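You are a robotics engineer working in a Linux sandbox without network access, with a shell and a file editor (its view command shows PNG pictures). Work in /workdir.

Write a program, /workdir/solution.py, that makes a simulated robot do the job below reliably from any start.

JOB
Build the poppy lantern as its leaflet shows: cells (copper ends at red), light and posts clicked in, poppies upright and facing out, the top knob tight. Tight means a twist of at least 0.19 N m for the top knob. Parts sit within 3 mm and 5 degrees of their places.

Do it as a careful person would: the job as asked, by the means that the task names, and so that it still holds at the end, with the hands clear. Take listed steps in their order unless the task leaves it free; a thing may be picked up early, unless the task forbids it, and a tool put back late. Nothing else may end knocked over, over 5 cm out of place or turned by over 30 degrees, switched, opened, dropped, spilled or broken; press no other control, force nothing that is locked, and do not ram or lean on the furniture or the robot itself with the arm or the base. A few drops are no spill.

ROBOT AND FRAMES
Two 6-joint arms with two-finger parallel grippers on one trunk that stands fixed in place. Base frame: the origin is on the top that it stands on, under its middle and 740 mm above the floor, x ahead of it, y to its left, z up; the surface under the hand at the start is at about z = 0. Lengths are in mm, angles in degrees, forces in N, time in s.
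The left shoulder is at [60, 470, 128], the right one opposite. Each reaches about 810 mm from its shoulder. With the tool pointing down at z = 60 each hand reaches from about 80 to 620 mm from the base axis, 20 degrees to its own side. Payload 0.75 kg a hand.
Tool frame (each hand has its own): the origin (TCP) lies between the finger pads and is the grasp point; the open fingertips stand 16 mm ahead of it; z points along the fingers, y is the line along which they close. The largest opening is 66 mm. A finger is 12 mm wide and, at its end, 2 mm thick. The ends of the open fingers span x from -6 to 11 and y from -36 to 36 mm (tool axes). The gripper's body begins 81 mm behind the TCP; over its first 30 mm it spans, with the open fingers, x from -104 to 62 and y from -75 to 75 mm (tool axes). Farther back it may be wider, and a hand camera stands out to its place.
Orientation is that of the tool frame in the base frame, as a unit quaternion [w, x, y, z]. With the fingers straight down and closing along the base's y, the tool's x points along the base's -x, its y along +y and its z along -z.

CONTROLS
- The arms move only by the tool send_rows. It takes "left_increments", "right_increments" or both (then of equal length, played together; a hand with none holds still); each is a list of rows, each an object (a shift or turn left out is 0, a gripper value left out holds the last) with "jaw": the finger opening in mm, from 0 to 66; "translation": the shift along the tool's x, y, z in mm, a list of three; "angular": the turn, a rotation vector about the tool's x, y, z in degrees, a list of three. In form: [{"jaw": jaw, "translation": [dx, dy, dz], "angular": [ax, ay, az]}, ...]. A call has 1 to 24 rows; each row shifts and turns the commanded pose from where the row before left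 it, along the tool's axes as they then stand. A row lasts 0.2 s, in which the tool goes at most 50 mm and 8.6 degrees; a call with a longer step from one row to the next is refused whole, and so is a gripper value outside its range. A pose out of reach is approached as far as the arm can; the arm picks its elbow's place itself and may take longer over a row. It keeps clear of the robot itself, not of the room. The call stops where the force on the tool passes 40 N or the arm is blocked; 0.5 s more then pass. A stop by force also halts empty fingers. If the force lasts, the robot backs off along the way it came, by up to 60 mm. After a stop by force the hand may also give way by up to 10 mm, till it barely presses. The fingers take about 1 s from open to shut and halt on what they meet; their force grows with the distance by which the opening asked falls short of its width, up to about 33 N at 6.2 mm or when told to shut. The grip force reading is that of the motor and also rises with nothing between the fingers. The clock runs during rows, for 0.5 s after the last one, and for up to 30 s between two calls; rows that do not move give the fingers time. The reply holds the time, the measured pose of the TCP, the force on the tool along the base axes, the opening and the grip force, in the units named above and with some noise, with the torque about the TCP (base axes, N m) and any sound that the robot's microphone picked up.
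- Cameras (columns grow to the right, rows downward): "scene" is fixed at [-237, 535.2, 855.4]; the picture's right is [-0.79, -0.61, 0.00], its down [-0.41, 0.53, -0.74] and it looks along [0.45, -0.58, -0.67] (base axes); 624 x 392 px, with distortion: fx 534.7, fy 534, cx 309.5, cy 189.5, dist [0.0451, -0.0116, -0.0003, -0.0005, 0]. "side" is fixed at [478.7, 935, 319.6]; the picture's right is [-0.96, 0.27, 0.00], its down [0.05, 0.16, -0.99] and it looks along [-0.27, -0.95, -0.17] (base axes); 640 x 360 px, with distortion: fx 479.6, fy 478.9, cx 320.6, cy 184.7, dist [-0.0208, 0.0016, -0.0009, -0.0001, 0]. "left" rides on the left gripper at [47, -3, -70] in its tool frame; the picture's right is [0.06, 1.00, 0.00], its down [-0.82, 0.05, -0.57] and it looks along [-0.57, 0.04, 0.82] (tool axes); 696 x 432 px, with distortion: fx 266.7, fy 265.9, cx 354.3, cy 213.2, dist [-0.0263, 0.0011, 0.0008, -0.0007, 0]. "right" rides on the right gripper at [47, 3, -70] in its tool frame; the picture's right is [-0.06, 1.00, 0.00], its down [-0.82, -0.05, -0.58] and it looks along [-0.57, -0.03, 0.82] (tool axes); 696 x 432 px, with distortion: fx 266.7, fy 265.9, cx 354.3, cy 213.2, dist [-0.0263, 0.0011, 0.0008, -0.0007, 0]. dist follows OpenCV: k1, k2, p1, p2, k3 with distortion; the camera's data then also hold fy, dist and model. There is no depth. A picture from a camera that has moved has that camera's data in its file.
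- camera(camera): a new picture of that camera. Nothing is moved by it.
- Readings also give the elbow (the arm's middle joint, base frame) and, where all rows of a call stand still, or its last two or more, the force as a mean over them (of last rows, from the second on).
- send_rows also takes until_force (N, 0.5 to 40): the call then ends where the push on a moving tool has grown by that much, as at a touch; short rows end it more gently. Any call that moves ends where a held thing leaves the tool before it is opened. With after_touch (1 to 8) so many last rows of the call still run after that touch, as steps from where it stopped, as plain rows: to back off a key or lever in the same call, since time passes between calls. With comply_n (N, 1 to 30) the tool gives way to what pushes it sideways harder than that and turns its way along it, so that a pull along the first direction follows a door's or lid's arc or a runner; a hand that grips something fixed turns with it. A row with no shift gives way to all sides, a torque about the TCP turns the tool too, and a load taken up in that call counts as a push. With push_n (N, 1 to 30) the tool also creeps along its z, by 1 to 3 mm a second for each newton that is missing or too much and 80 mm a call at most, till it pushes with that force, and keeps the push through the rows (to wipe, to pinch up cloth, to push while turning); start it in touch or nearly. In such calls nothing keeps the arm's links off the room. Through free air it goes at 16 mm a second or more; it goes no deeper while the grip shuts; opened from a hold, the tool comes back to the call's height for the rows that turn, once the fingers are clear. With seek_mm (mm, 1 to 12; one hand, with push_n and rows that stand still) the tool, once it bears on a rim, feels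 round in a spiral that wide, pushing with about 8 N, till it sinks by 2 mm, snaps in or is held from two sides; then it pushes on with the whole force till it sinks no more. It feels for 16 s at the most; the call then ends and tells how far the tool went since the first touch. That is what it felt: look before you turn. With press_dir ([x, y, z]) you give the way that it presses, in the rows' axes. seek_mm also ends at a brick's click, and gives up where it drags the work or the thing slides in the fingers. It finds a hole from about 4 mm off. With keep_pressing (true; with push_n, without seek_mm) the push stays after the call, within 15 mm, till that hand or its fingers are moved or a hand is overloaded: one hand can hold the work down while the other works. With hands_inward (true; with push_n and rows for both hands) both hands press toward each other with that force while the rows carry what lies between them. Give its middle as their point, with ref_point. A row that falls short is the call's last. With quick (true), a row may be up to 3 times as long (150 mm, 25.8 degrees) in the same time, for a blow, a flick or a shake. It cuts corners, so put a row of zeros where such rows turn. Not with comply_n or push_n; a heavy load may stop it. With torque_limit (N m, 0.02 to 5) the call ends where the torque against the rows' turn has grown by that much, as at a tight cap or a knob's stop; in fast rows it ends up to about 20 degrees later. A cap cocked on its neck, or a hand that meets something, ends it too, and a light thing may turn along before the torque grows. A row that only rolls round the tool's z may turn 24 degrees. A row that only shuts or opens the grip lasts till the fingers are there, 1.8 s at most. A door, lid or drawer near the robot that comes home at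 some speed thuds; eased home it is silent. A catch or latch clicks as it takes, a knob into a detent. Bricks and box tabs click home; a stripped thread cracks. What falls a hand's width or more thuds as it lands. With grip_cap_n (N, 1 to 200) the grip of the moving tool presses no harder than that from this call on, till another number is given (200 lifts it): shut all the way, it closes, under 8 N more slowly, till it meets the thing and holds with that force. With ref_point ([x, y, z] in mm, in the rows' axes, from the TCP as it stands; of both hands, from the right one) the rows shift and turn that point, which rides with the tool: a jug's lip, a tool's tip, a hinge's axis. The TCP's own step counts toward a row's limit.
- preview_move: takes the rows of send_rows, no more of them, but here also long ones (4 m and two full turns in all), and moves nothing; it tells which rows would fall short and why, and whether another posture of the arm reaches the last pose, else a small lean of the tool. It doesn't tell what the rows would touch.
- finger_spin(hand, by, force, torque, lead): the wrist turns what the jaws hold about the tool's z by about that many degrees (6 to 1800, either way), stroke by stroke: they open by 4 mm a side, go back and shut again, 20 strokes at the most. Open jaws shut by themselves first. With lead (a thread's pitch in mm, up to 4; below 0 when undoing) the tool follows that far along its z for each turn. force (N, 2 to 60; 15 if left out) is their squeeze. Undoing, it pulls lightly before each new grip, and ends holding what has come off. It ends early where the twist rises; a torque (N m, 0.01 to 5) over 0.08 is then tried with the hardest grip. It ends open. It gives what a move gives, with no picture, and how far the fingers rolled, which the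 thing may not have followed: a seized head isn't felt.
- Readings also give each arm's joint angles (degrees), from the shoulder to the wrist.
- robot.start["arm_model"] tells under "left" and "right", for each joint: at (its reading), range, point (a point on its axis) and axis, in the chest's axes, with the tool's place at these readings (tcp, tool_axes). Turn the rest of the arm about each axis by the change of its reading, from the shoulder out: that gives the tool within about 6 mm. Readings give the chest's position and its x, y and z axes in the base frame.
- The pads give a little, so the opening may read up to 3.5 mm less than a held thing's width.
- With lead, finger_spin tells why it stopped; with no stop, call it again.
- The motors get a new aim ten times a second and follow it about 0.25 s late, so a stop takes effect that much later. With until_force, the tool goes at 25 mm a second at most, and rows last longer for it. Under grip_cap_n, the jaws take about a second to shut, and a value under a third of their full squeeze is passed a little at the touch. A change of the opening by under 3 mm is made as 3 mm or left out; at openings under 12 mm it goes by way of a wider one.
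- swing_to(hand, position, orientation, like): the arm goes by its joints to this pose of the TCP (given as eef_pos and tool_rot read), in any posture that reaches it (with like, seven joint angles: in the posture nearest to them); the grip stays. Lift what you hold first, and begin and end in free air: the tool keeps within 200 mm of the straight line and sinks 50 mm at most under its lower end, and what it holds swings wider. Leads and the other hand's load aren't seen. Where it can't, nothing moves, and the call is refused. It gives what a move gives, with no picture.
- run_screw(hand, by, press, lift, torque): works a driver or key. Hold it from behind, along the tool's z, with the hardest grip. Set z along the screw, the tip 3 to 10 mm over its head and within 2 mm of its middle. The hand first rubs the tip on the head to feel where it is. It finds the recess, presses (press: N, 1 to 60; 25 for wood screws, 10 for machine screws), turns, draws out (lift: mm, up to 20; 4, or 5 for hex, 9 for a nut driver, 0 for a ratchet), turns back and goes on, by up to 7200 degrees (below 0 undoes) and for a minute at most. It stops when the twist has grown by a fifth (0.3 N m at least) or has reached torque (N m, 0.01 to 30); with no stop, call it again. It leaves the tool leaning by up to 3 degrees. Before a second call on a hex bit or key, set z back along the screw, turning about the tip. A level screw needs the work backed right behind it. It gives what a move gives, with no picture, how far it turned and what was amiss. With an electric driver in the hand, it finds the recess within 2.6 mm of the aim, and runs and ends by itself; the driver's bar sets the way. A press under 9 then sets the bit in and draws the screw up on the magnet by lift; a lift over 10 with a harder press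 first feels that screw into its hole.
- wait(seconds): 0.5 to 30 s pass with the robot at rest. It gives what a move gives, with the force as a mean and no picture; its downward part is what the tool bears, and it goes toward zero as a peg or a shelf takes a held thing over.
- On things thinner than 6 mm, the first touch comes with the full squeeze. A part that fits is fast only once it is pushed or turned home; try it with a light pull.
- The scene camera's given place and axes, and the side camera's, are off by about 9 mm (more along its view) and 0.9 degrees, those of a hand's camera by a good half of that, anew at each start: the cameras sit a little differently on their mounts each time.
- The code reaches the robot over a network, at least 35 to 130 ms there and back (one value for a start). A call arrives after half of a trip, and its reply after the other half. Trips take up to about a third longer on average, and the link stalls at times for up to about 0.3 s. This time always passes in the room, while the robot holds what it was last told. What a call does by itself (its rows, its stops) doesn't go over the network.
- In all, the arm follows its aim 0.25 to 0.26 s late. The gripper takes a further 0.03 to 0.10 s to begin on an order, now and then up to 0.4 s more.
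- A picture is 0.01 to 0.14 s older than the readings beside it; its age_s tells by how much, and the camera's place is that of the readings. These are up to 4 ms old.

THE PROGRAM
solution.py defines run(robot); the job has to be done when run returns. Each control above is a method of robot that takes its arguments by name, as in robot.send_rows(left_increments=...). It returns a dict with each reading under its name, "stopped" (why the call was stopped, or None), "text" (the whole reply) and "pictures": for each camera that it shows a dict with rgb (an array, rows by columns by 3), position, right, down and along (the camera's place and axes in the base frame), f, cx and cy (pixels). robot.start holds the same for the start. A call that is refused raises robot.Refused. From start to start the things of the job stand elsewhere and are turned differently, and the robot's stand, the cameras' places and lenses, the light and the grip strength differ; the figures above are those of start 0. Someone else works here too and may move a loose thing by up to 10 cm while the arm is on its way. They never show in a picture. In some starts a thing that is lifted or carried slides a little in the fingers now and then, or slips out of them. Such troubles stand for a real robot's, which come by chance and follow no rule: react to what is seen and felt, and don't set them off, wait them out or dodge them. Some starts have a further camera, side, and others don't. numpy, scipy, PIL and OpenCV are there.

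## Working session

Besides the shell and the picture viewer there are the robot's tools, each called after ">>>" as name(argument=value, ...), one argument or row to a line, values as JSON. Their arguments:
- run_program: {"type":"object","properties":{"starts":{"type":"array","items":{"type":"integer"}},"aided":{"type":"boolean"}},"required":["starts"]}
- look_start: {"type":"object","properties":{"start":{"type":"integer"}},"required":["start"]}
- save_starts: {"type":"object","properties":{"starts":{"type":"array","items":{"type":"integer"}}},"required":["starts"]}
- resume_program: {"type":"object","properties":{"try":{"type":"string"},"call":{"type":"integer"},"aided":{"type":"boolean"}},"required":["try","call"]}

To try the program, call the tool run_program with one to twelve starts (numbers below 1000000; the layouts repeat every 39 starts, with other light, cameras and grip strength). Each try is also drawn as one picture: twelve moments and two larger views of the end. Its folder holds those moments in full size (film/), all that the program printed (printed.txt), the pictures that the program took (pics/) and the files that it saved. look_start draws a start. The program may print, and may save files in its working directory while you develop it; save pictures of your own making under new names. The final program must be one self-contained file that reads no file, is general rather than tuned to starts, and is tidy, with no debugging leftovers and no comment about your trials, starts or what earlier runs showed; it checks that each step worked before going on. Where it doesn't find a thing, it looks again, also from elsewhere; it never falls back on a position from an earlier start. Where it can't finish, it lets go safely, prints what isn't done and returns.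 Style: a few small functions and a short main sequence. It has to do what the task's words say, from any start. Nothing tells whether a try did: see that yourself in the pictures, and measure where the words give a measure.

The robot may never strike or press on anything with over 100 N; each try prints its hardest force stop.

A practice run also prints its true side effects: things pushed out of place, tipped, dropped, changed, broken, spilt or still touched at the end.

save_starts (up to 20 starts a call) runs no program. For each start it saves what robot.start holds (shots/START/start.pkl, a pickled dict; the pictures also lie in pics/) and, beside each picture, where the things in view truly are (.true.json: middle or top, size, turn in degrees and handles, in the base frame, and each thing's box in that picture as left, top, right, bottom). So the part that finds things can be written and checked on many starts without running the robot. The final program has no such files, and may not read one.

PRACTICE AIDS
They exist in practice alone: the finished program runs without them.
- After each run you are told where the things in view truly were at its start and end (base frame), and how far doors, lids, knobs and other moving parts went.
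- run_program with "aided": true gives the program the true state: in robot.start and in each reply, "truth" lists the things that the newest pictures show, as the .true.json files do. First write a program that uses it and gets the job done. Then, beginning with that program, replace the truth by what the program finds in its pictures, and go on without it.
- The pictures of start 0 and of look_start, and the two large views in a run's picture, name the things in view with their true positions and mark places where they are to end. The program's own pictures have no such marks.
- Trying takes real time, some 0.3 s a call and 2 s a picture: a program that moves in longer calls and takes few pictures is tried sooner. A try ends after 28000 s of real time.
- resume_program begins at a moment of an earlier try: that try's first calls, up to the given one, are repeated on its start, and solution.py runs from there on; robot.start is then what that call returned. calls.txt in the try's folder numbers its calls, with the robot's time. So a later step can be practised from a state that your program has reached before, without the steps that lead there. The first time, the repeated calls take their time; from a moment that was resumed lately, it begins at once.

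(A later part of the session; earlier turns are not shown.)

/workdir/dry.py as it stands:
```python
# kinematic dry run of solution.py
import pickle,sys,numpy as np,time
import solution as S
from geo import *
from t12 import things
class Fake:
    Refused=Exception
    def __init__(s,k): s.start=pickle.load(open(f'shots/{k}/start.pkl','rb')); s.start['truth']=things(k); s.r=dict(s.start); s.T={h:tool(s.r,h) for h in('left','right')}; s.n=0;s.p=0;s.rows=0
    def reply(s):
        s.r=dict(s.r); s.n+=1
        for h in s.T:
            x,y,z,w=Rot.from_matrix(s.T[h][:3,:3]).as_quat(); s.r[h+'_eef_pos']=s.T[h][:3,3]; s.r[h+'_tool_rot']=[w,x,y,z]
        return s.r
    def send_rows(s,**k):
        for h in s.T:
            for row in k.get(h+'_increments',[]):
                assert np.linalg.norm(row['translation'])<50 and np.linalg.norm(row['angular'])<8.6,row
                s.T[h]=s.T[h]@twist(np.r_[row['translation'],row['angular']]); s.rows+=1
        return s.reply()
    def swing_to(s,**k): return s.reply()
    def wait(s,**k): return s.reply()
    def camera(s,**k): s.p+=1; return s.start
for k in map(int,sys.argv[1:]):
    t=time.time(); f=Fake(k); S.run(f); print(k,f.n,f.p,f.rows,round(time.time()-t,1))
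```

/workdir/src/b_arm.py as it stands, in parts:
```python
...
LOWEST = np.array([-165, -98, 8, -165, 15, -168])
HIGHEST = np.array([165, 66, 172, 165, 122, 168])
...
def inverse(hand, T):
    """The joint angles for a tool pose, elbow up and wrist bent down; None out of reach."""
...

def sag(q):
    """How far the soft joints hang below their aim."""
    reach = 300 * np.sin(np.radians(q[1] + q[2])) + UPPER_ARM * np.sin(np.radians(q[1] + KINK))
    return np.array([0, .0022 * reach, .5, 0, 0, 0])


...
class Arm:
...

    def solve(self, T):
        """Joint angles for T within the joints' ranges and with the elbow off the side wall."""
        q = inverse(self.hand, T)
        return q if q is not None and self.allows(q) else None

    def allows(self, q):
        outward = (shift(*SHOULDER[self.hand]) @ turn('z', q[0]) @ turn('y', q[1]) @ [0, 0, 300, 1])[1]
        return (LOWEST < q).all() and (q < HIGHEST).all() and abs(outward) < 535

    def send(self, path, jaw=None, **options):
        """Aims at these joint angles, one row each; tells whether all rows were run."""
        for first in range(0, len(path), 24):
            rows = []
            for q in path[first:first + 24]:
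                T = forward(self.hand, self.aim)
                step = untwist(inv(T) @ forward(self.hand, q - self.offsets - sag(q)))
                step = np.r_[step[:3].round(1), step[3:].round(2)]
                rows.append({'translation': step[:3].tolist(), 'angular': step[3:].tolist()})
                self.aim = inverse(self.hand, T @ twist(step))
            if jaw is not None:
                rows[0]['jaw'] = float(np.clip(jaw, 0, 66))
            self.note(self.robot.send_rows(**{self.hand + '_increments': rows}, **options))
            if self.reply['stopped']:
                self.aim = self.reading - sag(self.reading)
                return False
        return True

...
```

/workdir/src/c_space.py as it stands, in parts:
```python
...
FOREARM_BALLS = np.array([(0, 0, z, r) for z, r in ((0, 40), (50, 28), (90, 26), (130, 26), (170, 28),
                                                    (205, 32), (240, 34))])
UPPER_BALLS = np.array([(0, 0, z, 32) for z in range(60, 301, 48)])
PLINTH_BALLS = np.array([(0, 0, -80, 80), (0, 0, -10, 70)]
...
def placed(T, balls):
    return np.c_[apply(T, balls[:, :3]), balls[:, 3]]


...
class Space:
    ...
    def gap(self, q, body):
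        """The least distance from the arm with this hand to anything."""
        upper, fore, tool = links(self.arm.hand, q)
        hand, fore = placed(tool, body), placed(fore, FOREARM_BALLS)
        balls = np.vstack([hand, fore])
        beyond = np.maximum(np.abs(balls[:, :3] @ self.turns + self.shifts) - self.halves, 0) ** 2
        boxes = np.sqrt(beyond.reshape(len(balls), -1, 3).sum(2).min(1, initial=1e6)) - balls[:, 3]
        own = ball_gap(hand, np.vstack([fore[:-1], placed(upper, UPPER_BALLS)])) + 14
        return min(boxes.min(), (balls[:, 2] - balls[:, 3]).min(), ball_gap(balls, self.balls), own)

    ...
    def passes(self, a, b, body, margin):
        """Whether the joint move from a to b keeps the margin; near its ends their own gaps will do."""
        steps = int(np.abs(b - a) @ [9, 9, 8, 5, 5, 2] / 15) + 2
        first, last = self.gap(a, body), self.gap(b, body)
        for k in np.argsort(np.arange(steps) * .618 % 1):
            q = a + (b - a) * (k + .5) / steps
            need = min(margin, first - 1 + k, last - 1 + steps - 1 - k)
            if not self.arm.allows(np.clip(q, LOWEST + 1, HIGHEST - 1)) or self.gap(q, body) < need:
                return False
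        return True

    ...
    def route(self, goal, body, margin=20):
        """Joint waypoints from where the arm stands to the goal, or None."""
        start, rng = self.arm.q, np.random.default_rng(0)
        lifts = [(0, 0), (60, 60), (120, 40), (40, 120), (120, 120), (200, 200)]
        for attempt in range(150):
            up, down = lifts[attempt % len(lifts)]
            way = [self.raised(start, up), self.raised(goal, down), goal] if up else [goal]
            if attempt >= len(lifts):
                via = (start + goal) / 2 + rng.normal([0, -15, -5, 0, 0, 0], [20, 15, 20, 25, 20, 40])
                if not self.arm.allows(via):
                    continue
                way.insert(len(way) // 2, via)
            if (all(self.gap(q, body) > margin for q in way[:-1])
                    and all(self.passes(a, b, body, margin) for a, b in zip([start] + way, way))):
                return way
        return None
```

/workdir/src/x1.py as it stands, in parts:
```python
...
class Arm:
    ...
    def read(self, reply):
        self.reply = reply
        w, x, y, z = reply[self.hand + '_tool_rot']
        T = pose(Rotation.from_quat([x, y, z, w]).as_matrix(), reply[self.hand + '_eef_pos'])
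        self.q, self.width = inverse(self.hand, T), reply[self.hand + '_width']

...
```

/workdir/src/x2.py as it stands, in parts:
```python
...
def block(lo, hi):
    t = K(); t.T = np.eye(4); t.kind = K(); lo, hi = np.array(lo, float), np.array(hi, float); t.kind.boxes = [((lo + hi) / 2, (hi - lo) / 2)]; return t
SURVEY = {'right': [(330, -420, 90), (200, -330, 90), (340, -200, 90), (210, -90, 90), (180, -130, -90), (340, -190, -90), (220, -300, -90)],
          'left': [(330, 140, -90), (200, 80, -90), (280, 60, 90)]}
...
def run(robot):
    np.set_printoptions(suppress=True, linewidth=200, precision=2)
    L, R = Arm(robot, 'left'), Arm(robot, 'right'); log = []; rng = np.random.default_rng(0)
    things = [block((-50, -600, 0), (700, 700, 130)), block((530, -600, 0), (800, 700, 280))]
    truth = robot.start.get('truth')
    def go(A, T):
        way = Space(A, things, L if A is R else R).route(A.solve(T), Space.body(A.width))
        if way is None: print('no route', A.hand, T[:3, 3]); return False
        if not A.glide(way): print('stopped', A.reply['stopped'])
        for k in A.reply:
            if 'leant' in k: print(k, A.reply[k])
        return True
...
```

View /workdir/v/a.png

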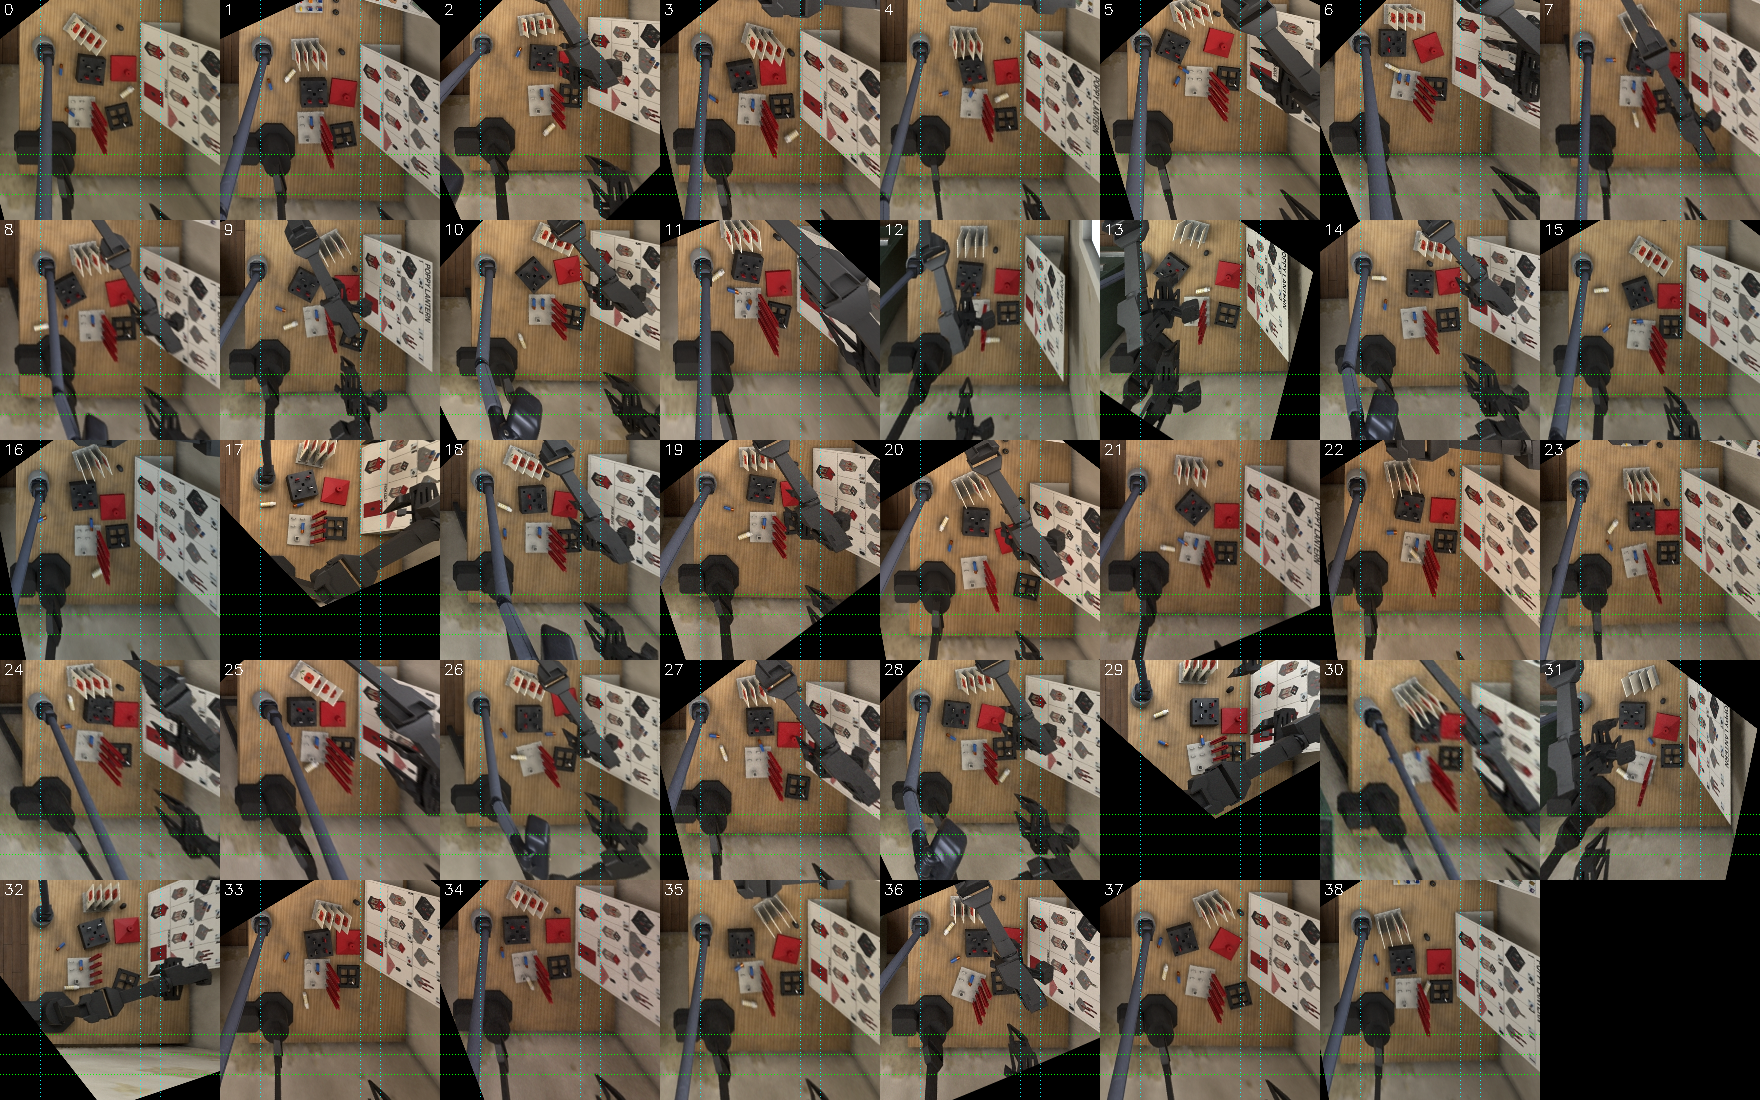

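```bash
cd /workdir
sed -i "s/(200, -330, 90)/(290, -300, 90)/; s/(220, -300, -90)/(280, -280, -90)/" src/x2.py && sed -i 's/abs(outward) < 535/abs(outward) < 520/' src/b_arm.py && cat src/a_math.py src/b_arm.py src/c_space.py src/x2.py > solution.py; python3 dry.py 0 2 5 8 13 20 24 27 38; rm -f log.pkl
```

```text
0 36 26 462 0.7
2 35 26 426 0.7
5 35 26 455 0.7
8 35 26 466 0.8
13 35 26 451 0.7
20 34 26 400 0.7
24 36 26 440 0.7
no route right [160.28 -15.56 183.43]
no route right [ 246.19 -122.    198.61]
no route right [275.8  -51.65 204.85]
no route right [ 319.21 -156.3   192.85]
no route right [ 404.27 -109.71  198.94]
no route right [ 320. -400.  290.]
27 28 21 345 1.2
no route right [ 221.39 -204.57  179.85]
no route right [ 302.4  -155.76  188.29]
no route right [ 169.65 -154.77  264.31]
no route right [ 288.81 -298.74  219.31]
no route right [ 269.13 -192.83  177.81]
no route right [ 320. -400.  290.]
38 27 21 292 1.1
```

```bash
cd /workdir && python3 - <<'E'
s=open('src/b_arm.py').read()
a=s.index('    def solve(self, T):'); b=s.index('    def send(')
s=s[:a]+'''    def solve(self, T):
        """Joint angles for T, or None if they are out of range."""
        q = inverse(self.hand, T)
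        return q if q is not None and in_range(q) else None

'''+s[b:]
s=s.replace('def sag(q):','def in_range(q):\n    return (LOWEST < q).all() and (q < HIGHEST).all()\n\n\ndef sag(q):')
open('src/b_arm.py','w').write(s)
s=open('src/c_space.py').read()
s=s.replace("""        hand, fore = placed(tool, body), placed(fore, FOREARM_BALLS)
        balls = np.vstack([hand, fore])
""","""        hand, fore, upper = placed(tool, body), placed(fore, FOREARM_BALLS), placed(upper, UPPER_BALLS)
        balls = np.vstack([hand, fore, upper[3:]])
""").replace("np.vstack([fore[:-1], placed(upper, UPPER_BALLS)])","np.vstack([fore[:-1], upper])")
s=s.replace("if not self.arm.allows(np.clip(q, LOWEST + 1, HIGHEST - 1)) or self.gap(q, body) < need:","if self.gap(q, body) < need:").replace("self.arm.allows(via)","in_range(via)")
s=s.replace("for z in range(60, 301, 48)","for z in range(60, 301, 48)").replace("(0, 0, z, 32) for z in range(60","(0, 0, z, 28) for z in range(60")
open('src/c_space.py','w').write(s)
s=open('src/x2.py').read()
s=s.replace("block((530, -600, 0), (800, 700, 280))]","block((530, -600, 0), (800, 700, 280)), block((-400, -900, 0), (900, -560, 900))]").replace("block((-50, -600, 0), (700, 700, 130))","block((60, -400, 0), (700, 400, 130)), block((200, -600, 0), (700, 600, 130))")
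open('src/x2.py','w').write(s)
E
cat src/a_math.py src/b_arm.py src/c_space.py src/x2.py > solution.py; python3 dry.py 0 2 5 8 11 13 20 24 27 38; rm -f log.pkl
```

```text
0 36 26 462 0.6
2 35 26 422 0.6
5 35 26 455 0.6
8 35 26 462 0.7
11 35 26 441 0.6
13 35 26 451 0.6
20 34 26 403 0.6
24 36 26 440 0.6
27 35 26 425 0.6
38 34 26 421 0.7
```

>>> run_program(
  starts=[1,3,8,11,13,16,17,20,22,24,26,27],
  aided=true,
)

```text
start 1: the program ran to its end; ended at 107 s after 62 calls; force stops 0; side effects: none; picture: runs/015_start1/film.png
truly, at the start (base frame, mm): lantern base middle [248.0, -205.0, 21.0], turned -88.0 degrees; poppy pane middle [157.0, -9.0, 52.0], turned -87.0 degrees; poppy pane middle [193.0, -7.0, 52.0], turned -87.0 degrees; poppy pane middle [234.0, -5.0, 52.0], turned -87.0 degrees; poppy pane middle [269.0, -3.0, 52.0], turned -87.0 degrees; top frame middle [396.0, -416.0, 24.0], turned -80.0 degrees; lantern roof middle [396.0, -213.0, 19.0], turned -97.0 degrees; lantern cell middle [40.0, -177.0, 7.0], turned 107.0 degrees; lantern cell middle [238.0, -348.0, 17.0], turned -87.0 degrees; light stick middle [137.0, -133.0, 10.0], turned 48.0 degrees; grooved post middle [285.0, -323.0, 65.0], turned -87.0 degrees; grooved post middle [286.0, -362.0, 65.0], turned -87.0 degrees; grooved post middle [288.0, -401.0, 65.0], turned -87.0 degrees; grooved post middle [290.0, -440.0, 65.0], turned -87.0 degrees; top knob middle [386.0, -14.0, 15.0], turned -117.0 degrees; fan guard middle [390.0, 450.0, 5.0], turned -90.0 degrees
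truly, at the end (base frame, mm): lantern base middle [248.0, -205.0, 21.0], turned -88.0 degrees; poppy pane middle [157.0, -9.0, 52.0], turned -87.0 degrees; poppy pane middle [193.0, -7.0, 52.0], turned -87.0 degrees; poppy pane middle [234.0, -5.0, 52.0], turned -87.0 degrees; poppy pane middle [269.0, -3.0, 52.0], turned -87.0 degrees; top frame middle [396.0, -416.0, 24.0], turned -80.0 degrees; lantern roof middle [396.0, -213.0, 19.0], turned -97.0 degrees; lantern cell middle [40.0, -177.0, 7.0], turned 107.0 degrees; lantern cell middle [238.0, -348.0, 17.0], turned -87.0 degrees; light stick middle [137.0, -133.0, 10.0], turned 48.0 degrees; grooved post middle [285.0, -323.0, 65.0], turned -87.0 degrees; grooved post middle [286.0, -362.0, 65.0], turned -87.0 degrees; grooved post middle [288.0, -401.0, 65.0], turned -87.0 degrees; grooved post middle [290.0, -440.0, 65.0], turned -87.0 degrees; top knob middle [386.0, -14.0, 15.0], turned -117.0 degrees; spacer sleeve middle [360.0, 356.0, 26.0], turned 90.0 degrees

start 3: the program ran to its end; ended at 123 s after 61 calls; force stops 0; side effects: none; picture: runs/015_start3/film.png
truly, at the start (base frame, mm): lantern base middle [190.0, -141.0, 21.0], turned 101.0 degrees; poppy pane middle [216.0, 54.0, 52.0], turned -105.0 degrees; poppy pane middle [251.0, 44.0, 52.0], turned -105.0 degrees; poppy pane middle [290.0, 33.0, 52.0], turned -105.0 degrees; poppy pane middle [325.0, 23.0, 52.0], turned -105.0 degrees; top frame middle [391.0, -300.0, 24.0], turned -86.0 degrees; lantern roof middle [346.0, -133.0, 19.0], turned -86.0 degrees; lantern cell middle [58.0, -264.0, 7.0], turned -33.0 degrees; lantern cell middle [243.0, -282.0, 17.0], turned -93.0 degrees; light stick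 middle [433.0, -436.0, 10.0], turned 36.0 degrees; grooved post middle [292.0, -261.0, 65.0], turned -93.0 degrees; grooved post middle [290.0, -300.0, 65.0], turned -93.0 degrees; grooved post middle [287.0, -339.0, 65.0], turned -93.0 degrees; grooved post middle [285.0, -378.0, 65.0], turned -93.0 degrees; top knob middle [430.0, -33.0, 15.0], turned -107.0 degrees; spacer sleeve middle [360.0, 406.0, 26.0], turned 90.0 degrees
truly, at the end (base frame, mm): lantern base middle [190.0, -141.0, 21.0], turned 101.0 degrees; poppy pane middle [216.0, 54.0, 52.0], turned -105.0 degrees; poppy pane middle [251.0, 44.0, 52.0], turned -105.0 degrees; poppy pane middle [290.0, 33.0, 52.0], turned -105.0 degrees; poppy pane middle [325.0, 23.0, 52.0], turned -105.0 degrees; top frame middle [391.0, -300.0, 24.0], turned -86.0 degrees; lantern roof middle [346.0, -133.0, 19.0], turned -86.0 degrees; lantern cell middle [58.0, -264.0, 7.0], turned -33.0 degrees; lantern cell middle [243.0, -282.0, 17.0], turned -93.0 degrees; light stick middle [433.0, -436.0, 10.0], turned 36.0 degrees; grooved post middle [292.0, -261.0, 65.0], turned -93.0 degrees; grooved post middle [290.0, -300.0, 65.0], turned -93.0 degrees; grooved post middle [287.0, -339.0, 65.0], turned -93.0 degrees; grooved post middle [285.0, -378.0, 65.0], turned -93.0 degrees; top knob middle [430.0, -33.0, 15.0], turned -107.0 degrees; motor driver middle [276.0, 365.0, 22.0], turned -90.0 degrees

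start 8: the program ran to its end; ended at 113 s after 61 calls; force stops 0; side effects: none; picture: runs/015_start8/film.png
truly, at the start (base frame, mm): lantern base middle [124.0, -138.0, 21.0], turned -61.0 degrees; poppy pane middle [148.0, 29.0, 52.0], turned -80.0 degrees; poppy pane middle [184.0, 35.0, 52.0], turned -80.0 degrees; poppy pane middle [224.0, 42.0, 52.0], turned -80.0 degrees; poppy pane middle [259.0, 48.0, 52.0], turned -80.0 degrees; top frame middle [401.0, -332.0, 24.0], turned 93.0 degrees; lantern roof middle [381.0, -154.0, 19.0], turned 11.0 degrees; lantern cell middle [114.0, -293.0, 7.0], turned 77.0 degrees; lantern cell middle [240.0, -285.0, 17.0], turned -87.0 degrees; light stick middle [-8.0, -322.0, 10.0], turned -164.0 degrees; grooved post middle [287.0, -259.0, 65.0], turned -87.0 degrees; grooved post middle [289.0, -298.0, 65.0], turned -87.0 degrees; grooved post middle [291.0, -337.0, 65.0], turned -87.0 degrees; grooved post middle [294.0, -376.0, 65.0], turned -87.0 degrees; top knob middle [343.0, -23.0, 15.0], turned 160.0 degrees; panel rack middle [204.0, 38.0, 10.0], turned -80.0 degrees
truly, at the end (base frame, mm): lantern base middle [124.0, -138.0, 21.0], turned -61.0 degrees; poppy pane middle [148.0, 29.0, 52.0], turned -80.0 degrees; poppy pane middle [184.0, 35.0, 52.0], turned -80.0 degrees; poppy pane middle [224.0, 42.0, 52.0], turned -80.0 degrees; poppy pane middle [259.0, 48.0, 52.0], turned -80.0 degrees; top frame middle [401.0, -332.0, 24.0], turned 93.0 degrees; lantern roof middle [381.0, -154.0, 19.0], turned 11.0 degrees; lantern cell middle [114.0, -293.0, 7.0], turned 77.0 degrees; lantern cell middle [240.0, -285.0, 17.0], turned -87.0 degrees; light stick middle [-8.0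, -322.0, 10.0], turned -164.0 degrees; grooved post middle [287.0, -259.0, 65.0], turned -87.0 degrees; grooved post middle [289.0, -298.0, 65.0], turned -87.0 degrees; grooved post middle [291.0, -337.0, 65.0], turned -87.0 degrees; grooved post middle [294.0, -376.0, 65.0], turned -87.0 degrees; top knob middle [343.0, -23.0, 15.0], turned 160.0 degrees; spacer sleeve middle [360.0, 406.0, 26.0], turned 90.0 degrees

start 11: the program ran to its end; ended at 116 s after 61 calls; force stops 0; side effects: none; picture: runs/015_start11/film.png
truly, at the start (base frame, mm): lantern base middle [224.0, -31.0, 21.0], turned -101.0 degrees; poppy pane middle [110.0, 151.0, 52.0], turned -85.0 degrees; poppy pane middle [146.0, 154.0, 52.0], turned -85.0 degrees; poppy pane middle [187.0, 158.0, 52.0], turned -85.0 degrees; poppy pane middle [223.0, 162.0, 52.0], turned -85.0 degrees; top frame middle [382.0, -285.0, 24.0], turned -103.0 degrees; lantern roof middle [387.0, -127.0, 19.0], turned 93.0 degrees; lantern cell middle [157.0, -155.0, 11.0], turned -8.0 degrees; lantern cell middle [233.0, -215.0, 17.0], turned 79.0 degrees; light stick middle [84.0, -77.0, 10.0], turned -140.0 degrees; grooved post middle [280.0, -166.0, 65.0], turned -90.0 degrees; grooved post middle [280.0, -205.0, 65.0], turned -90.0 degrees; grooved post middle [280.0, -244.0, 65.0], turned -90.0 degrees; grooved post middle [280.0, -283.0, 65.0], turned -90.0 degrees; top knob middle [373.0, 108.0, 15.0], turned 164.0 degrees; lantern leaflet middle [575.0, -56.0, 133.0], turned -90.0 degrees
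truly, at the end (base frame, mm): lantern base middle [224.0, -31.0, 21.0], turned -101.0 degrees; poppy pane middle [110.0, 151.0, 52.0], turned -85.0 degrees; poppy pane middle [146.0, 154.0, 52.0], turned -85.0 degrees; poppy pane middle [187.0, 158.0, 52.0], turned -85.0 degrees; poppy pane middle [223.0, 162.0, 52.0], turned -85.0 degrees; top frame middle [382.0, -285.0, 24.0], turned -103.0 degrees; lantern roof middle [387.0, -127.0, 19.0], turned 93.0 degrees; lantern cell middle [157.0, -155.0, 11.0], turned -8.0 degrees; lantern cell middle [233.0, -215.0, 17.0], turned 79.0 degrees; light stick middle [84.0, -77.0, 10.0], turned -140.0 degrees; grooved post middle [280.0, -166.0, 65.0], turned -90.0 degrees; grooved post middle [280.0, -205.0, 65.0], turned -90.0 degrees; grooved post middle [280.0, -244.0, 65.0], turned -90.0 degrees; grooved post middle [280.0, -283.0, 65.0], turned -90.0 degrees; top knob middle [373.0, 108.0, 15.0], turned 164.0 degrees; motor driver middle [276.0, 385.0, 22.0], turned -90.0 degrees

start 13: the program ran to its end; ended at 118 s after 61 calls; force stops 0; side effects: none; picture: runs/015_start13/film.png
truly, at the start (base frame, mm): lantern base middle [156.0, -38.0, 21.0], turned 52.0 degrees; poppy pane middle [215.0, 172.0, 52.0], turned -107.0 degrees; poppy pane middle [250.0, 161.0, 52.0], turned -107.0 degrees; poppy pane middle [289.0, 149.0, 52.0], turned -107.0 degrees; poppy pane middle [323.0, 139.0, 52.0], turned -107.0 degrees; top frame middle [431.0, -280.0, 24.0], turned -103.0 degrees; lantern roof middle [442.0, -72.0, 19.0], turned -101.0 degrees; lantern cell middle [193.0, -231.0, 10.0], turned 166.0 degrees; lantern cell middle [274.0, -222.0, 17.0], turned -91.0 degrees;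 light stick middle [311.0, -147.0, 10.0], turned -168.0 degrees; grooved post middle [322.0, -199.0, 65.0], turned -91.0 degrees; grooved post middle [322.0, -238.0, 65.0], turned -91.0 degrees; grooved post middle [321.0, -277.0, 65.0], turned -91.0 degrees; grooved post middle [321.0, -316.0, 65.0], turned -91.0 degrees; top knob middle [331.0, 43.0, 15.0], turned -52.0 degrees; panel rack middle [269.0, 155.0, 10.0], turned -107.0 degrees
truly, at the end (base frame, mm): lantern base middle [156.0, -38.0, 21.0], turned 52.0 degrees; poppy pane middle [215.0, 172.0, 52.0], turned -107.0 degrees; poppy pane middle [250.0, 161.0, 52.0], turned -107.0 degrees; poppy pane middle [289.0, 149.0, 52.0], turned -107.0 degrees; poppy pane middle [323.0, 139.0, 52.0], turned -107.0 degrees; top frame middle [431.0, -280.0, 24.0], turned -103.0 degrees; lantern roof middle [442.0, -72.0, 19.0], turned -101.0 degrees; lantern cell middle [193.0, -231.0, 10.0], turned 166.0 degrees; lantern cell middle [274.0, -222.0, 17.0], turned -91.0 degrees; light stick middle [311.0, -147.0, 10.0], turned -168.0 degrees; grooved post middle [322.0, -199.0, 65.0], turned -91.0 degrees; grooved post middle [322.0, -238.0, 65.0], turned -91.0 degrees; grooved post middle [321.0, -277.0, 65.0], turned -91.0 degrees; grooved post middle [321.0, -316.0, 65.0], turned -91.0 degrees; top knob middle [331.0, 43.0, 15.0], turned -52.0 degrees; motor driver middle [326.0, 385.0, 22.0], turned -90.0 degrees

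start 16: the program ran to its end; ended at 112 s after 61 calls; force stops 0; side effects: none; picture: runs/015_start16/film.png
truly, at the start (base frame, mm): lantern base middle [222.0, -64.0, 21.0], turned -84.0 degrees; poppy pane middle [194.0, 96.0, 52.0], turned -70.0 degrees; poppy pane middle [228.0, 109.0, 52.0], turned -70.0 degrees; poppy pane middle [266.0, 123.0, 52.0], turned -70.0 degrees; poppy pane middle [300.0, 135.0, 52.0], turned -70.0 degrees; top frame middle [398.0, -280.0, 24.0], turned -84.0 degrees; lantern roof middle [372.0, -133.0, 19.0], turned -87.0 degrees; lantern cell middle [19.0, -191.0, 7.0], turned 24.0 degrees; lantern cell middle [263.0, -214.0, 11.0], turned -91.0 degrees; light stick middle [302.0, -450.0, 10.0], turned -146.0 degrees; grooved post middle [293.0, -241.0, 65.0], turned -89.0 degrees; grooved post middle [293.0, -280.0, 65.0], turned -89.0 degrees; grooved post middle [294.0, -319.0, 65.0], turned -89.0 degrees; grooved post middle [294.0, -358.0, 65.0], turned -89.0 degrees; top knob middle [402.0, 65.0, 15.0], turned -132.0 degrees; spacer sleeve middle [360.0, 456.0, 26.0], turned 90.0 degrees
truly, at the end (base frame, mm): lantern base middle [222.0, -64.0, 21.0], turned -84.0 degrees; poppy pane middle [194.0, 96.0, 52.0], turned -70.0 degrees; poppy pane middle [228.0, 109.0, 52.0], turned -70.0 degrees; poppy pane middle [266.0, 123.0, 52.0], turned -70.0 degrees; poppy pane middle [300.0, 135.0, 52.0], turned -70.0 degrees; top frame middle [398.0, -280.0, 24.0], turned -84.0 degrees; lantern roof middle [372.0, -133.0, 19.0], turned -87.0 degrees; lantern cell middle [19.0, -191.0, 7.0], turned 24.0 degrees; lantern cell middle [263.0, -214.0, 11.0], turned -91.0 degrees; light stick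 middle [302.0, -450.0, 10.0], turned -146.0 degrees; grooved post middle [293.0, -241.0, 65.0], turned -89.0 degrees; grooved post middle [293.0, -280.0, 65.0], turned -89.0 degrees; grooved post middle [294.0, -319.0, 65.0], turned -89.0 degrees; grooved post middle [294.0, -358.0, 65.0], turned -89.0 degrees; top knob middle [402.0, 65.0, 15.0], turned -132.0 degrees; motor driver middle [276.0, 415.0, 22.0], turned -90.0 degrees

start 17: the program ran to its end; ended at 112 s after 62 calls; force stops 0; side effects: none; picture: runs/015_start17/film.png
truly, at the start (base frame, mm): lantern base middle [186.0, -28.0, 21.0], turned 104.0 degrees; poppy pane middle [179.0, 136.0, 52.0], turned -101.0 degrees; poppy pane middle [214.0, 129.0, 52.0], turned -101.0 degrees; poppy pane middle [254.0, 121.0, 52.0], turned -101.0 degrees; poppy pane middle [290.0, 115.0, 52.0], turned -101.0 degrees; top frame middle [357.0, -230.0, 24.0], turned -92.0 degrees; lantern roof middle [354.0, -49.0, 19.0], turned -99.0 degrees; lantern cell middle [173.0, -120.0, 7.0], turned -167.0 degrees; lantern cell middle [192.0, -234.0, 16.0], turned -91.0 degrees; light stick middle [25.0, -118.0, 10.0], turned -175.0 degrees; grooved post middle [241.0, -186.0, 65.0], turned -94.0 degrees; grooved post middle [238.0, -224.0, 65.0], turned -94.0 degrees; grooved post middle [236.0, -263.0, 65.0], turned -94.0 degrees; grooved post middle [233.0, -302.0, 65.0], turned -94.0 degrees; top knob middle [345.0, 192.0, 15.0], turned -144.0 degrees; panel rack middle [234.0, 125.0, 10.0], turned -101.0 degrees
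truly, at the end (base frame, mm): lantern base middle [186.0, -28.0, 21.0], turned 104.0 degrees; poppy pane middle [179.0, 136.0, 52.0], turned -101.0 degrees; poppy pane middle [214.0, 129.0, 52.0], turned -101.0 degrees; poppy pane middle [254.0, 121.0, 52.0], turned -101.0 degrees; poppy pane middle [290.0, 115.0, 52.0], turned -101.0 degrees; top frame middle [357.0, -230.0, 24.0], turned -92.0 degrees; lantern roof middle [354.0, -49.0, 19.0], turned -99.0 degrees; lantern cell middle [173.0, -120.0, 7.0], turned -167.0 degrees; lantern cell middle [192.0, -234.0, 16.0], turned -91.0 degrees; light stick middle [25.0, -118.0, 10.0], turned -175.0 degrees; grooved post middle [241.0, -186.0, 65.0], turned -94.0 degrees; grooved post middle [238.0, -224.0, 65.0], turned -94.0 degrees; grooved post middle [236.0, -263.0, 65.0], turned -94.0 degrees; grooved post middle [233.0, -302.0, 65.0], turned -94.0 degrees; top knob middle [345.0, 192.0, 15.0], turned -144.0 degrees; motor driver middle [276.0, 385.0, 22.0], turned -90.0 degrees

start 20: the program ran to its end; ended at 105 s after 60 calls; force stops 0; side effects: none; picture: runs/015_start20/film.png
truly, at the start (base frame, mm): lantern base middle [259.0, -164.0, 21.0], turned -94.0 degrees; poppy pane middle [172.0, -14.0, 52.0], turned -65.0 degrees; poppy pane middle [205.0, 1.0, 52.0], turned -65.0 degrees; poppy pane middle [242.0, 18.0, 52.0], turned -65.0 degrees; poppy pane middle [274.0, 34.0, 52.0], turned -65.0 degrees; top frame middle [514.0, -483.0, 24.0], turned -102.0 degrees; lantern roof middle [432.0, -251.0, 19.0], turned -73.0 degrees; lantern cell middle [138.0, -287.0, 7.0], turned 75.0 degrees; lantern cell middle [255.0, -383.0, 17.0], turned -83.0 degrees; light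 stick middle [106.0, -180.0, 10.0], turned 61.0 degrees; grooved post middle [300.0, -354.0, 65.0], turned -83.0 degrees; grooved post middle [305.0, -393.0, 65.0], turned -83.0 degrees; grooved post middle [309.0, -431.0, 65.0], turned -83.0 degrees; grooved post middle [314.0, -470.0, 65.0], turned -83.0 degrees; top knob middle [486.0, -63.0, 15.0], turned 39.0 degrees; panel rack middle [223.0, 10.0, 10.0], turned -65.0 degrees
truly, at the end (base frame, mm): lantern base middle [259.0, -164.0, 21.0], turned -94.0 degrees; poppy pane middle [172.0, -14.0, 52.0], turned -65.0 degrees; poppy pane middle [205.0, 1.0, 52.0], turned -65.0 degrees; poppy pane middle [242.0, 18.0, 52.0], turned -65.0 degrees; poppy pane middle [274.0, 34.0, 52.0], turned -65.0 degrees; top frame middle [514.0, -483.0, 24.0], turned -102.0 degrees; lantern roof middle [432.0, -251.0, 19.0], turned -73.0 degrees; lantern cell middle [138.0, -287.0, 7.0], turned 75.0 degrees; lantern cell middle [255.0, -383.0, 17.0], turned -83.0 degrees; light stick middle [106.0, -180.0, 10.0], turned 61.0 degrees; grooved post middle [300.0, -354.0, 65.0], turned -83.0 degrees; grooved post middle [305.0, -393.0, 65.0], turned -83.0 degrees; grooved post middle [309.0, -431.0, 65.0], turned -83.0 degrees; grooved post middle [314.0, -470.0, 65.0], turned -83.0 degrees; top knob middle [486.0, -63.0, 15.0], turned 39.0 degrees; parts stand middle [262.0, -417.0, 10.0], turned -83.0 degrees

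start 22: the program ran to its end; ended at 106 s after 60 calls; force stops 0; side effects: none; picture: runs/015_start22/film.png
truly, at the start (base frame, mm): lantern base middle [262.0, -126.0, 21.0], turned 80.0 degrees; poppy pane middle [154.0, 36.0, 52.0], turned -79.0 degrees; poppy pane middle [189.0, 43.0, 52.0], turned -79.0 degrees; poppy pane middle [229.0, 50.0, 52.0], turned -79.0 degrees; poppy pane middle [265.0, 57.0, 52.0], turned -79.0 degrees; top frame middle [451.0, -316.0, 24.0], turned -94.0 degrees; lantern roof middle [435.0, -159.0, 19.0], turned 87.0 degrees; lantern cell middle [180.0, -268.0, 7.0], turned 1.0 degrees; lantern cell middle [302.0, -316.0, 17.0], turned -98.0 degrees; light stick middle [294.0, -368.0, 16.0], turned 136.0 degrees; grooved post middle [352.0, -299.0, 65.0], turned -98.0 degrees; grooved post middle [347.0, -338.0, 65.0], turned -98.0 degrees; grooved post middle [342.0, -376.0, 65.0], turned -98.0 degrees; grooved post middle [337.0, -415.0, 65.0], turned -98.0 degrees; top knob middle [472.0, 39.0, 15.0], turned -78.0 degrees; spacer sleeve middle [410.0, 406.0, 26.0], turned 90.0 degrees
truly, at the end (base frame, mm): lantern base middle [262.0, -126.0, 21.0], turned 80.0 degrees; poppy pane middle [154.0, 36.0, 52.0], turned -79.0 degrees; poppy pane middle [189.0, 43.0, 52.0], turned -79.0 degrees; poppy pane middle [229.0, 50.0, 52.0], turned -79.0 degrees; poppy pane middle [265.0, 57.0, 52.0], turned -79.0 degrees; top frame middle [451.0, -316.0, 24.0], turned -94.0 degrees; lantern roof middle [435.0, -159.0, 19.0], turned 87.0 degrees; lantern cell middle [180.0, -268.0, 7.0], turned 1.0 degrees; lantern cell middle [302.0, -316.0, 17.0], turned -98.0 degrees; light stick middle [294.0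, -368.0, 16.0], turned 136.0 degrees; grooved post middle [352.0, -299.0, 65.0], turned -98.0 degrees; grooved post middle [347.0, -338.0, 65.0], turned -98.0 degrees; grooved post middle [342.0, -376.0, 65.0], turned -98.0 degrees; grooved post middle [337.0, -415.0, 65.0], turned -98.0 degrees; top knob middle [472.0, 39.0, 15.0], turned -78.0 degrees; motor driver middle [326.0, 365.0, 22.0], turned -90.0 degrees

start 24: the program ran to its end; ended at 112 s after 62 calls; force stops 0; side effects: none; picture: runs/015_start24/film.png
truly, at the start (base frame, mm): lantern base middle [292.0, -25.0, 21.0], turned -94.0 degrees; poppy pane middle [158.0, 131.0, 52.0], turned -84.0 degrees; poppy pane middle [194.0, 135.0, 52.0], turned -84.0 degrees; poppy pane middle [234.0, 139.0, 52.0], turned -84.0 degrees; poppy pane middle [270.0, 143.0, 52.0], turned -84.0 degrees; top frame middle [411.0, -262.0, 24.0], turned -92.0 degrees; lantern roof middle [441.0, -60.0, 19.0], turned -93.0 degrees; lantern cell middle [138.0, -115.0, 7.0], turned -170.0 degrees; lantern cell middle [255.0, -181.0, 17.0], turned -95.0 degrees; light stick middle [159.0, 8.0, 10.0], turned -74.0 degrees; grooved post middle [305.0, -162.0, 65.0], turned -95.0 degrees; grooved post middle [301.0, -201.0, 65.0], turned -95.0 degrees; grooved post middle [297.0, -240.0, 65.0], turned -95.0 degrees; grooved post middle [294.0, -279.0, 65.0], turned -95.0 degrees; top knob middle [404.0, 78.0, 15.0], turned -175.0 degrees; parts stand middle [254.0, -216.0, 10.0], turned -95.0 degrees
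truly, at the end (base frame, mm): lantern base middle [292.0, -25.0, 21.0], turned -94.0 degrees; poppy pane middle [158.0, 131.0, 52.0], turned -84.0 degrees; poppy pane middle [194.0, 135.0, 52.0], turned -84.0 degrees; poppy pane middle [234.0, 139.0, 52.0], turned -84.0 degrees; poppy pane middle [270.0, 143.0, 52.0], turned -84.0 degrees; top frame middle [411.0, -262.0, 24.0], turned -92.0 degrees; lantern roof middle [441.0, -60.0, 19.0], turned -93.0 degrees; lantern cell middle [138.0, -115.0, 7.0], turned -170.0 degrees; lantern cell middle [255.0, -181.0, 17.0], turned -95.0 degrees; light stick middle [159.0, 8.0, 10.0], turned -74.0 degrees; grooved post middle [305.0, -162.0, 65.0], turned -95.0 degrees; grooved post middle [301.0, -201.0, 65.0], turned -95.0 degrees; grooved post middle [297.0, -240.0, 65.0], turned -95.0 degrees; grooved post middle [294.0, -279.0, 65.0], turned -95.0 degrees; top knob middle [404.0, 78.0, 15.0], turned -175.0 degrees; motor driver middle [326.0, 385.0, 22.0], turned -90.0 degrees

start 26: the program ran to its end; ended at 114 s after 61 calls; force stops 0; side effects: none; picture: runs/015_start26/film.png
truly, at the start (base frame, mm): lantern base middle [252.0, -85.0, 21.0], turned 180.0 degrees; poppy pane middle [169.0, 121.0, 52.0], turned -111.0 degrees; poppy pane middle [202.0, 108.0, 52.0], turned -111.0 degrees; poppy pane middle [240.0, 94.0, 52.0], turned -111.0 degrees; poppy pane middle [274.0, 81.0, 52.0], turned -111.0 degrees; top frame middle [436.0, -299.0, 24.0], turned -99.0 degrees; lantern roof middle [442.0, -12.0, 19.0], turned -80.0 degrees; lantern cell middle [127.0, -160.0, 7.0], turned 125.0 degrees; lantern cell middle [365.0, -169.0, 7.0], turned 2.0 degrees; light stick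 middle [198.0, -278.0, 14.0], turned -97.0 degrees; grooved post middle [303.0, -226.0, 65.0], turned -77.0 degrees; grooved post middle [312.0, -264.0, 65.0], turned -77.0 degrees; grooved post middle [321.0, -302.0, 65.0], turned -77.0 degrees; grooved post middle [330.0, -340.0, 65.0], turned -77.0 degrees; top knob middle [415.0, 163.0, 15.0], turned -51.0 degrees; panel rack middle [221.0, 101.0, 10.0], turned -111.0 degrees
truly, at the end (base frame, mm): lantern base middle [252.0, -85.0, 21.0], turned 180.0 degrees; poppy pane middle [169.0, 121.0, 52.0], turned -111.0 degrees; poppy pane middle [202.0, 108.0, 52.0], turned -111.0 degrees; poppy pane middle [240.0, 94.0, 52.0], turned -111.0 degrees; poppy pane middle [274.0, 81.0, 52.0], turned -111.0 degrees; top frame middle [436.0, -299.0, 24.0], turned -99.0 degrees; lantern roof middle [442.0, -12.0, 19.0], turned -80.0 degrees; lantern cell middle [127.0, -160.0, 7.0], turned 125.0 degrees; lantern cell middle [365.0, -169.0, 7.0], turned 2.0 degrees; light stick middle [198.0, -278.0, 14.0], turned -97.0 degrees; grooved post middle [303.0, -226.0, 65.0], turned -77.0 degrees; grooved post middle [312.0, -264.0, 65.0], turned -77.0 degrees; grooved post middle [321.0, -302.0, 65.0], turned -77.0 degrees; grooved post middle [330.0, -340.0, 65.0], turned -77.0 degrees; top knob middle [415.0, 163.0, 15.0], turned -51.0 degrees; motor driver middle [326.0, 415.0, 22.0], turned -90.0 degrees

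start 27: the program ran to its end; ended at 108 s after 61 calls; force stops 0; side effects: none; picture: runs/015_start27/film.png
truly, at the start (base frame, mm): lantern base middle [298.0, -69.0, 21.0], turned -87.0 degrees; poppy pane middle [205.0, 87.0, 52.0], turned -79.0 degrees; poppy pane middle [240.0, 93.0, 52.0], turned -79.0 degrees; poppy pane middle [280.0, 101.0, 52.0], turned -79.0 degrees; poppy pane middle [315.0, 108.0, 52.0], turned -79.0 degrees; top frame middle [490.0, -398.0, 24.0], turned -8.0 degrees; lantern roof middle [452.0, -141.0, 19.0], turned -91.0 degrees; lantern cell middle [78.0, -147.0, 7.0], turned -8.0 degrees; lantern cell middle [305.0, -188.0, 11.0], turned 110.0 degrees; light stick middle [123.0, -228.0, 10.0], turned 112.0 degrees; grooved post middle [340.0, -217.0, 65.0], turned -88.0 degrees; grooved post middle [341.0, -256.0, 65.0], turned -88.0 degrees; grooved post middle [343.0, -295.0, 65.0], turned -88.0 degrees; grooved post middle [344.0, -334.0, 65.0], turned -88.0 degrees; top knob middle [488.0, 89.0, 15.0], turned -167.0 degrees; panel rack middle [260.0, 97.0, 10.0], turned -79.0 degrees
truly, at the end (base frame, mm): lantern base middle [298.0, -69.0, 21.0], turned -87.0 degrees; poppy pane middle [205.0, 87.0, 52.0], turned -79.0 degrees; poppy pane middle [240.0, 93.0, 52.0], turned -79.0 degrees; poppy pane middle [280.0, 101.0, 52.0], turned -79.0 degrees; poppy pane middle [315.0, 108.0, 52.0], turned -79.0 degrees; top frame middle [490.0, -398.0, 24.0], turned -8.0 degrees; lantern roof middle [452.0, -141.0, 19.0], turned -91.0 degrees; lantern cell middle [78.0, -147.0, 7.0], turned -8.0 degrees; lantern cell middle [305.0, -188.0, 11.0], turned 110.0 degrees; light stick middle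 [123.0, -228.0, 10.0], turned 112.0 degrees; grooved post middle [340.0, -217.0, 65.0], turned -88.0 degrees; grooved post middle [341.0, -256.0, 65.0], turned -88.0 degrees; grooved post middle [343.0, -295.0, 65.0], turned -88.0 degrees; grooved post middle [344.0, -334.0, 65.0], turned -88.0 degrees; top knob middle [488.0, 89.0, 15.0], turned -167.0 degrees; motor driver middle [326.0, 415.0, 22.0], turned -90.0 degrees
```

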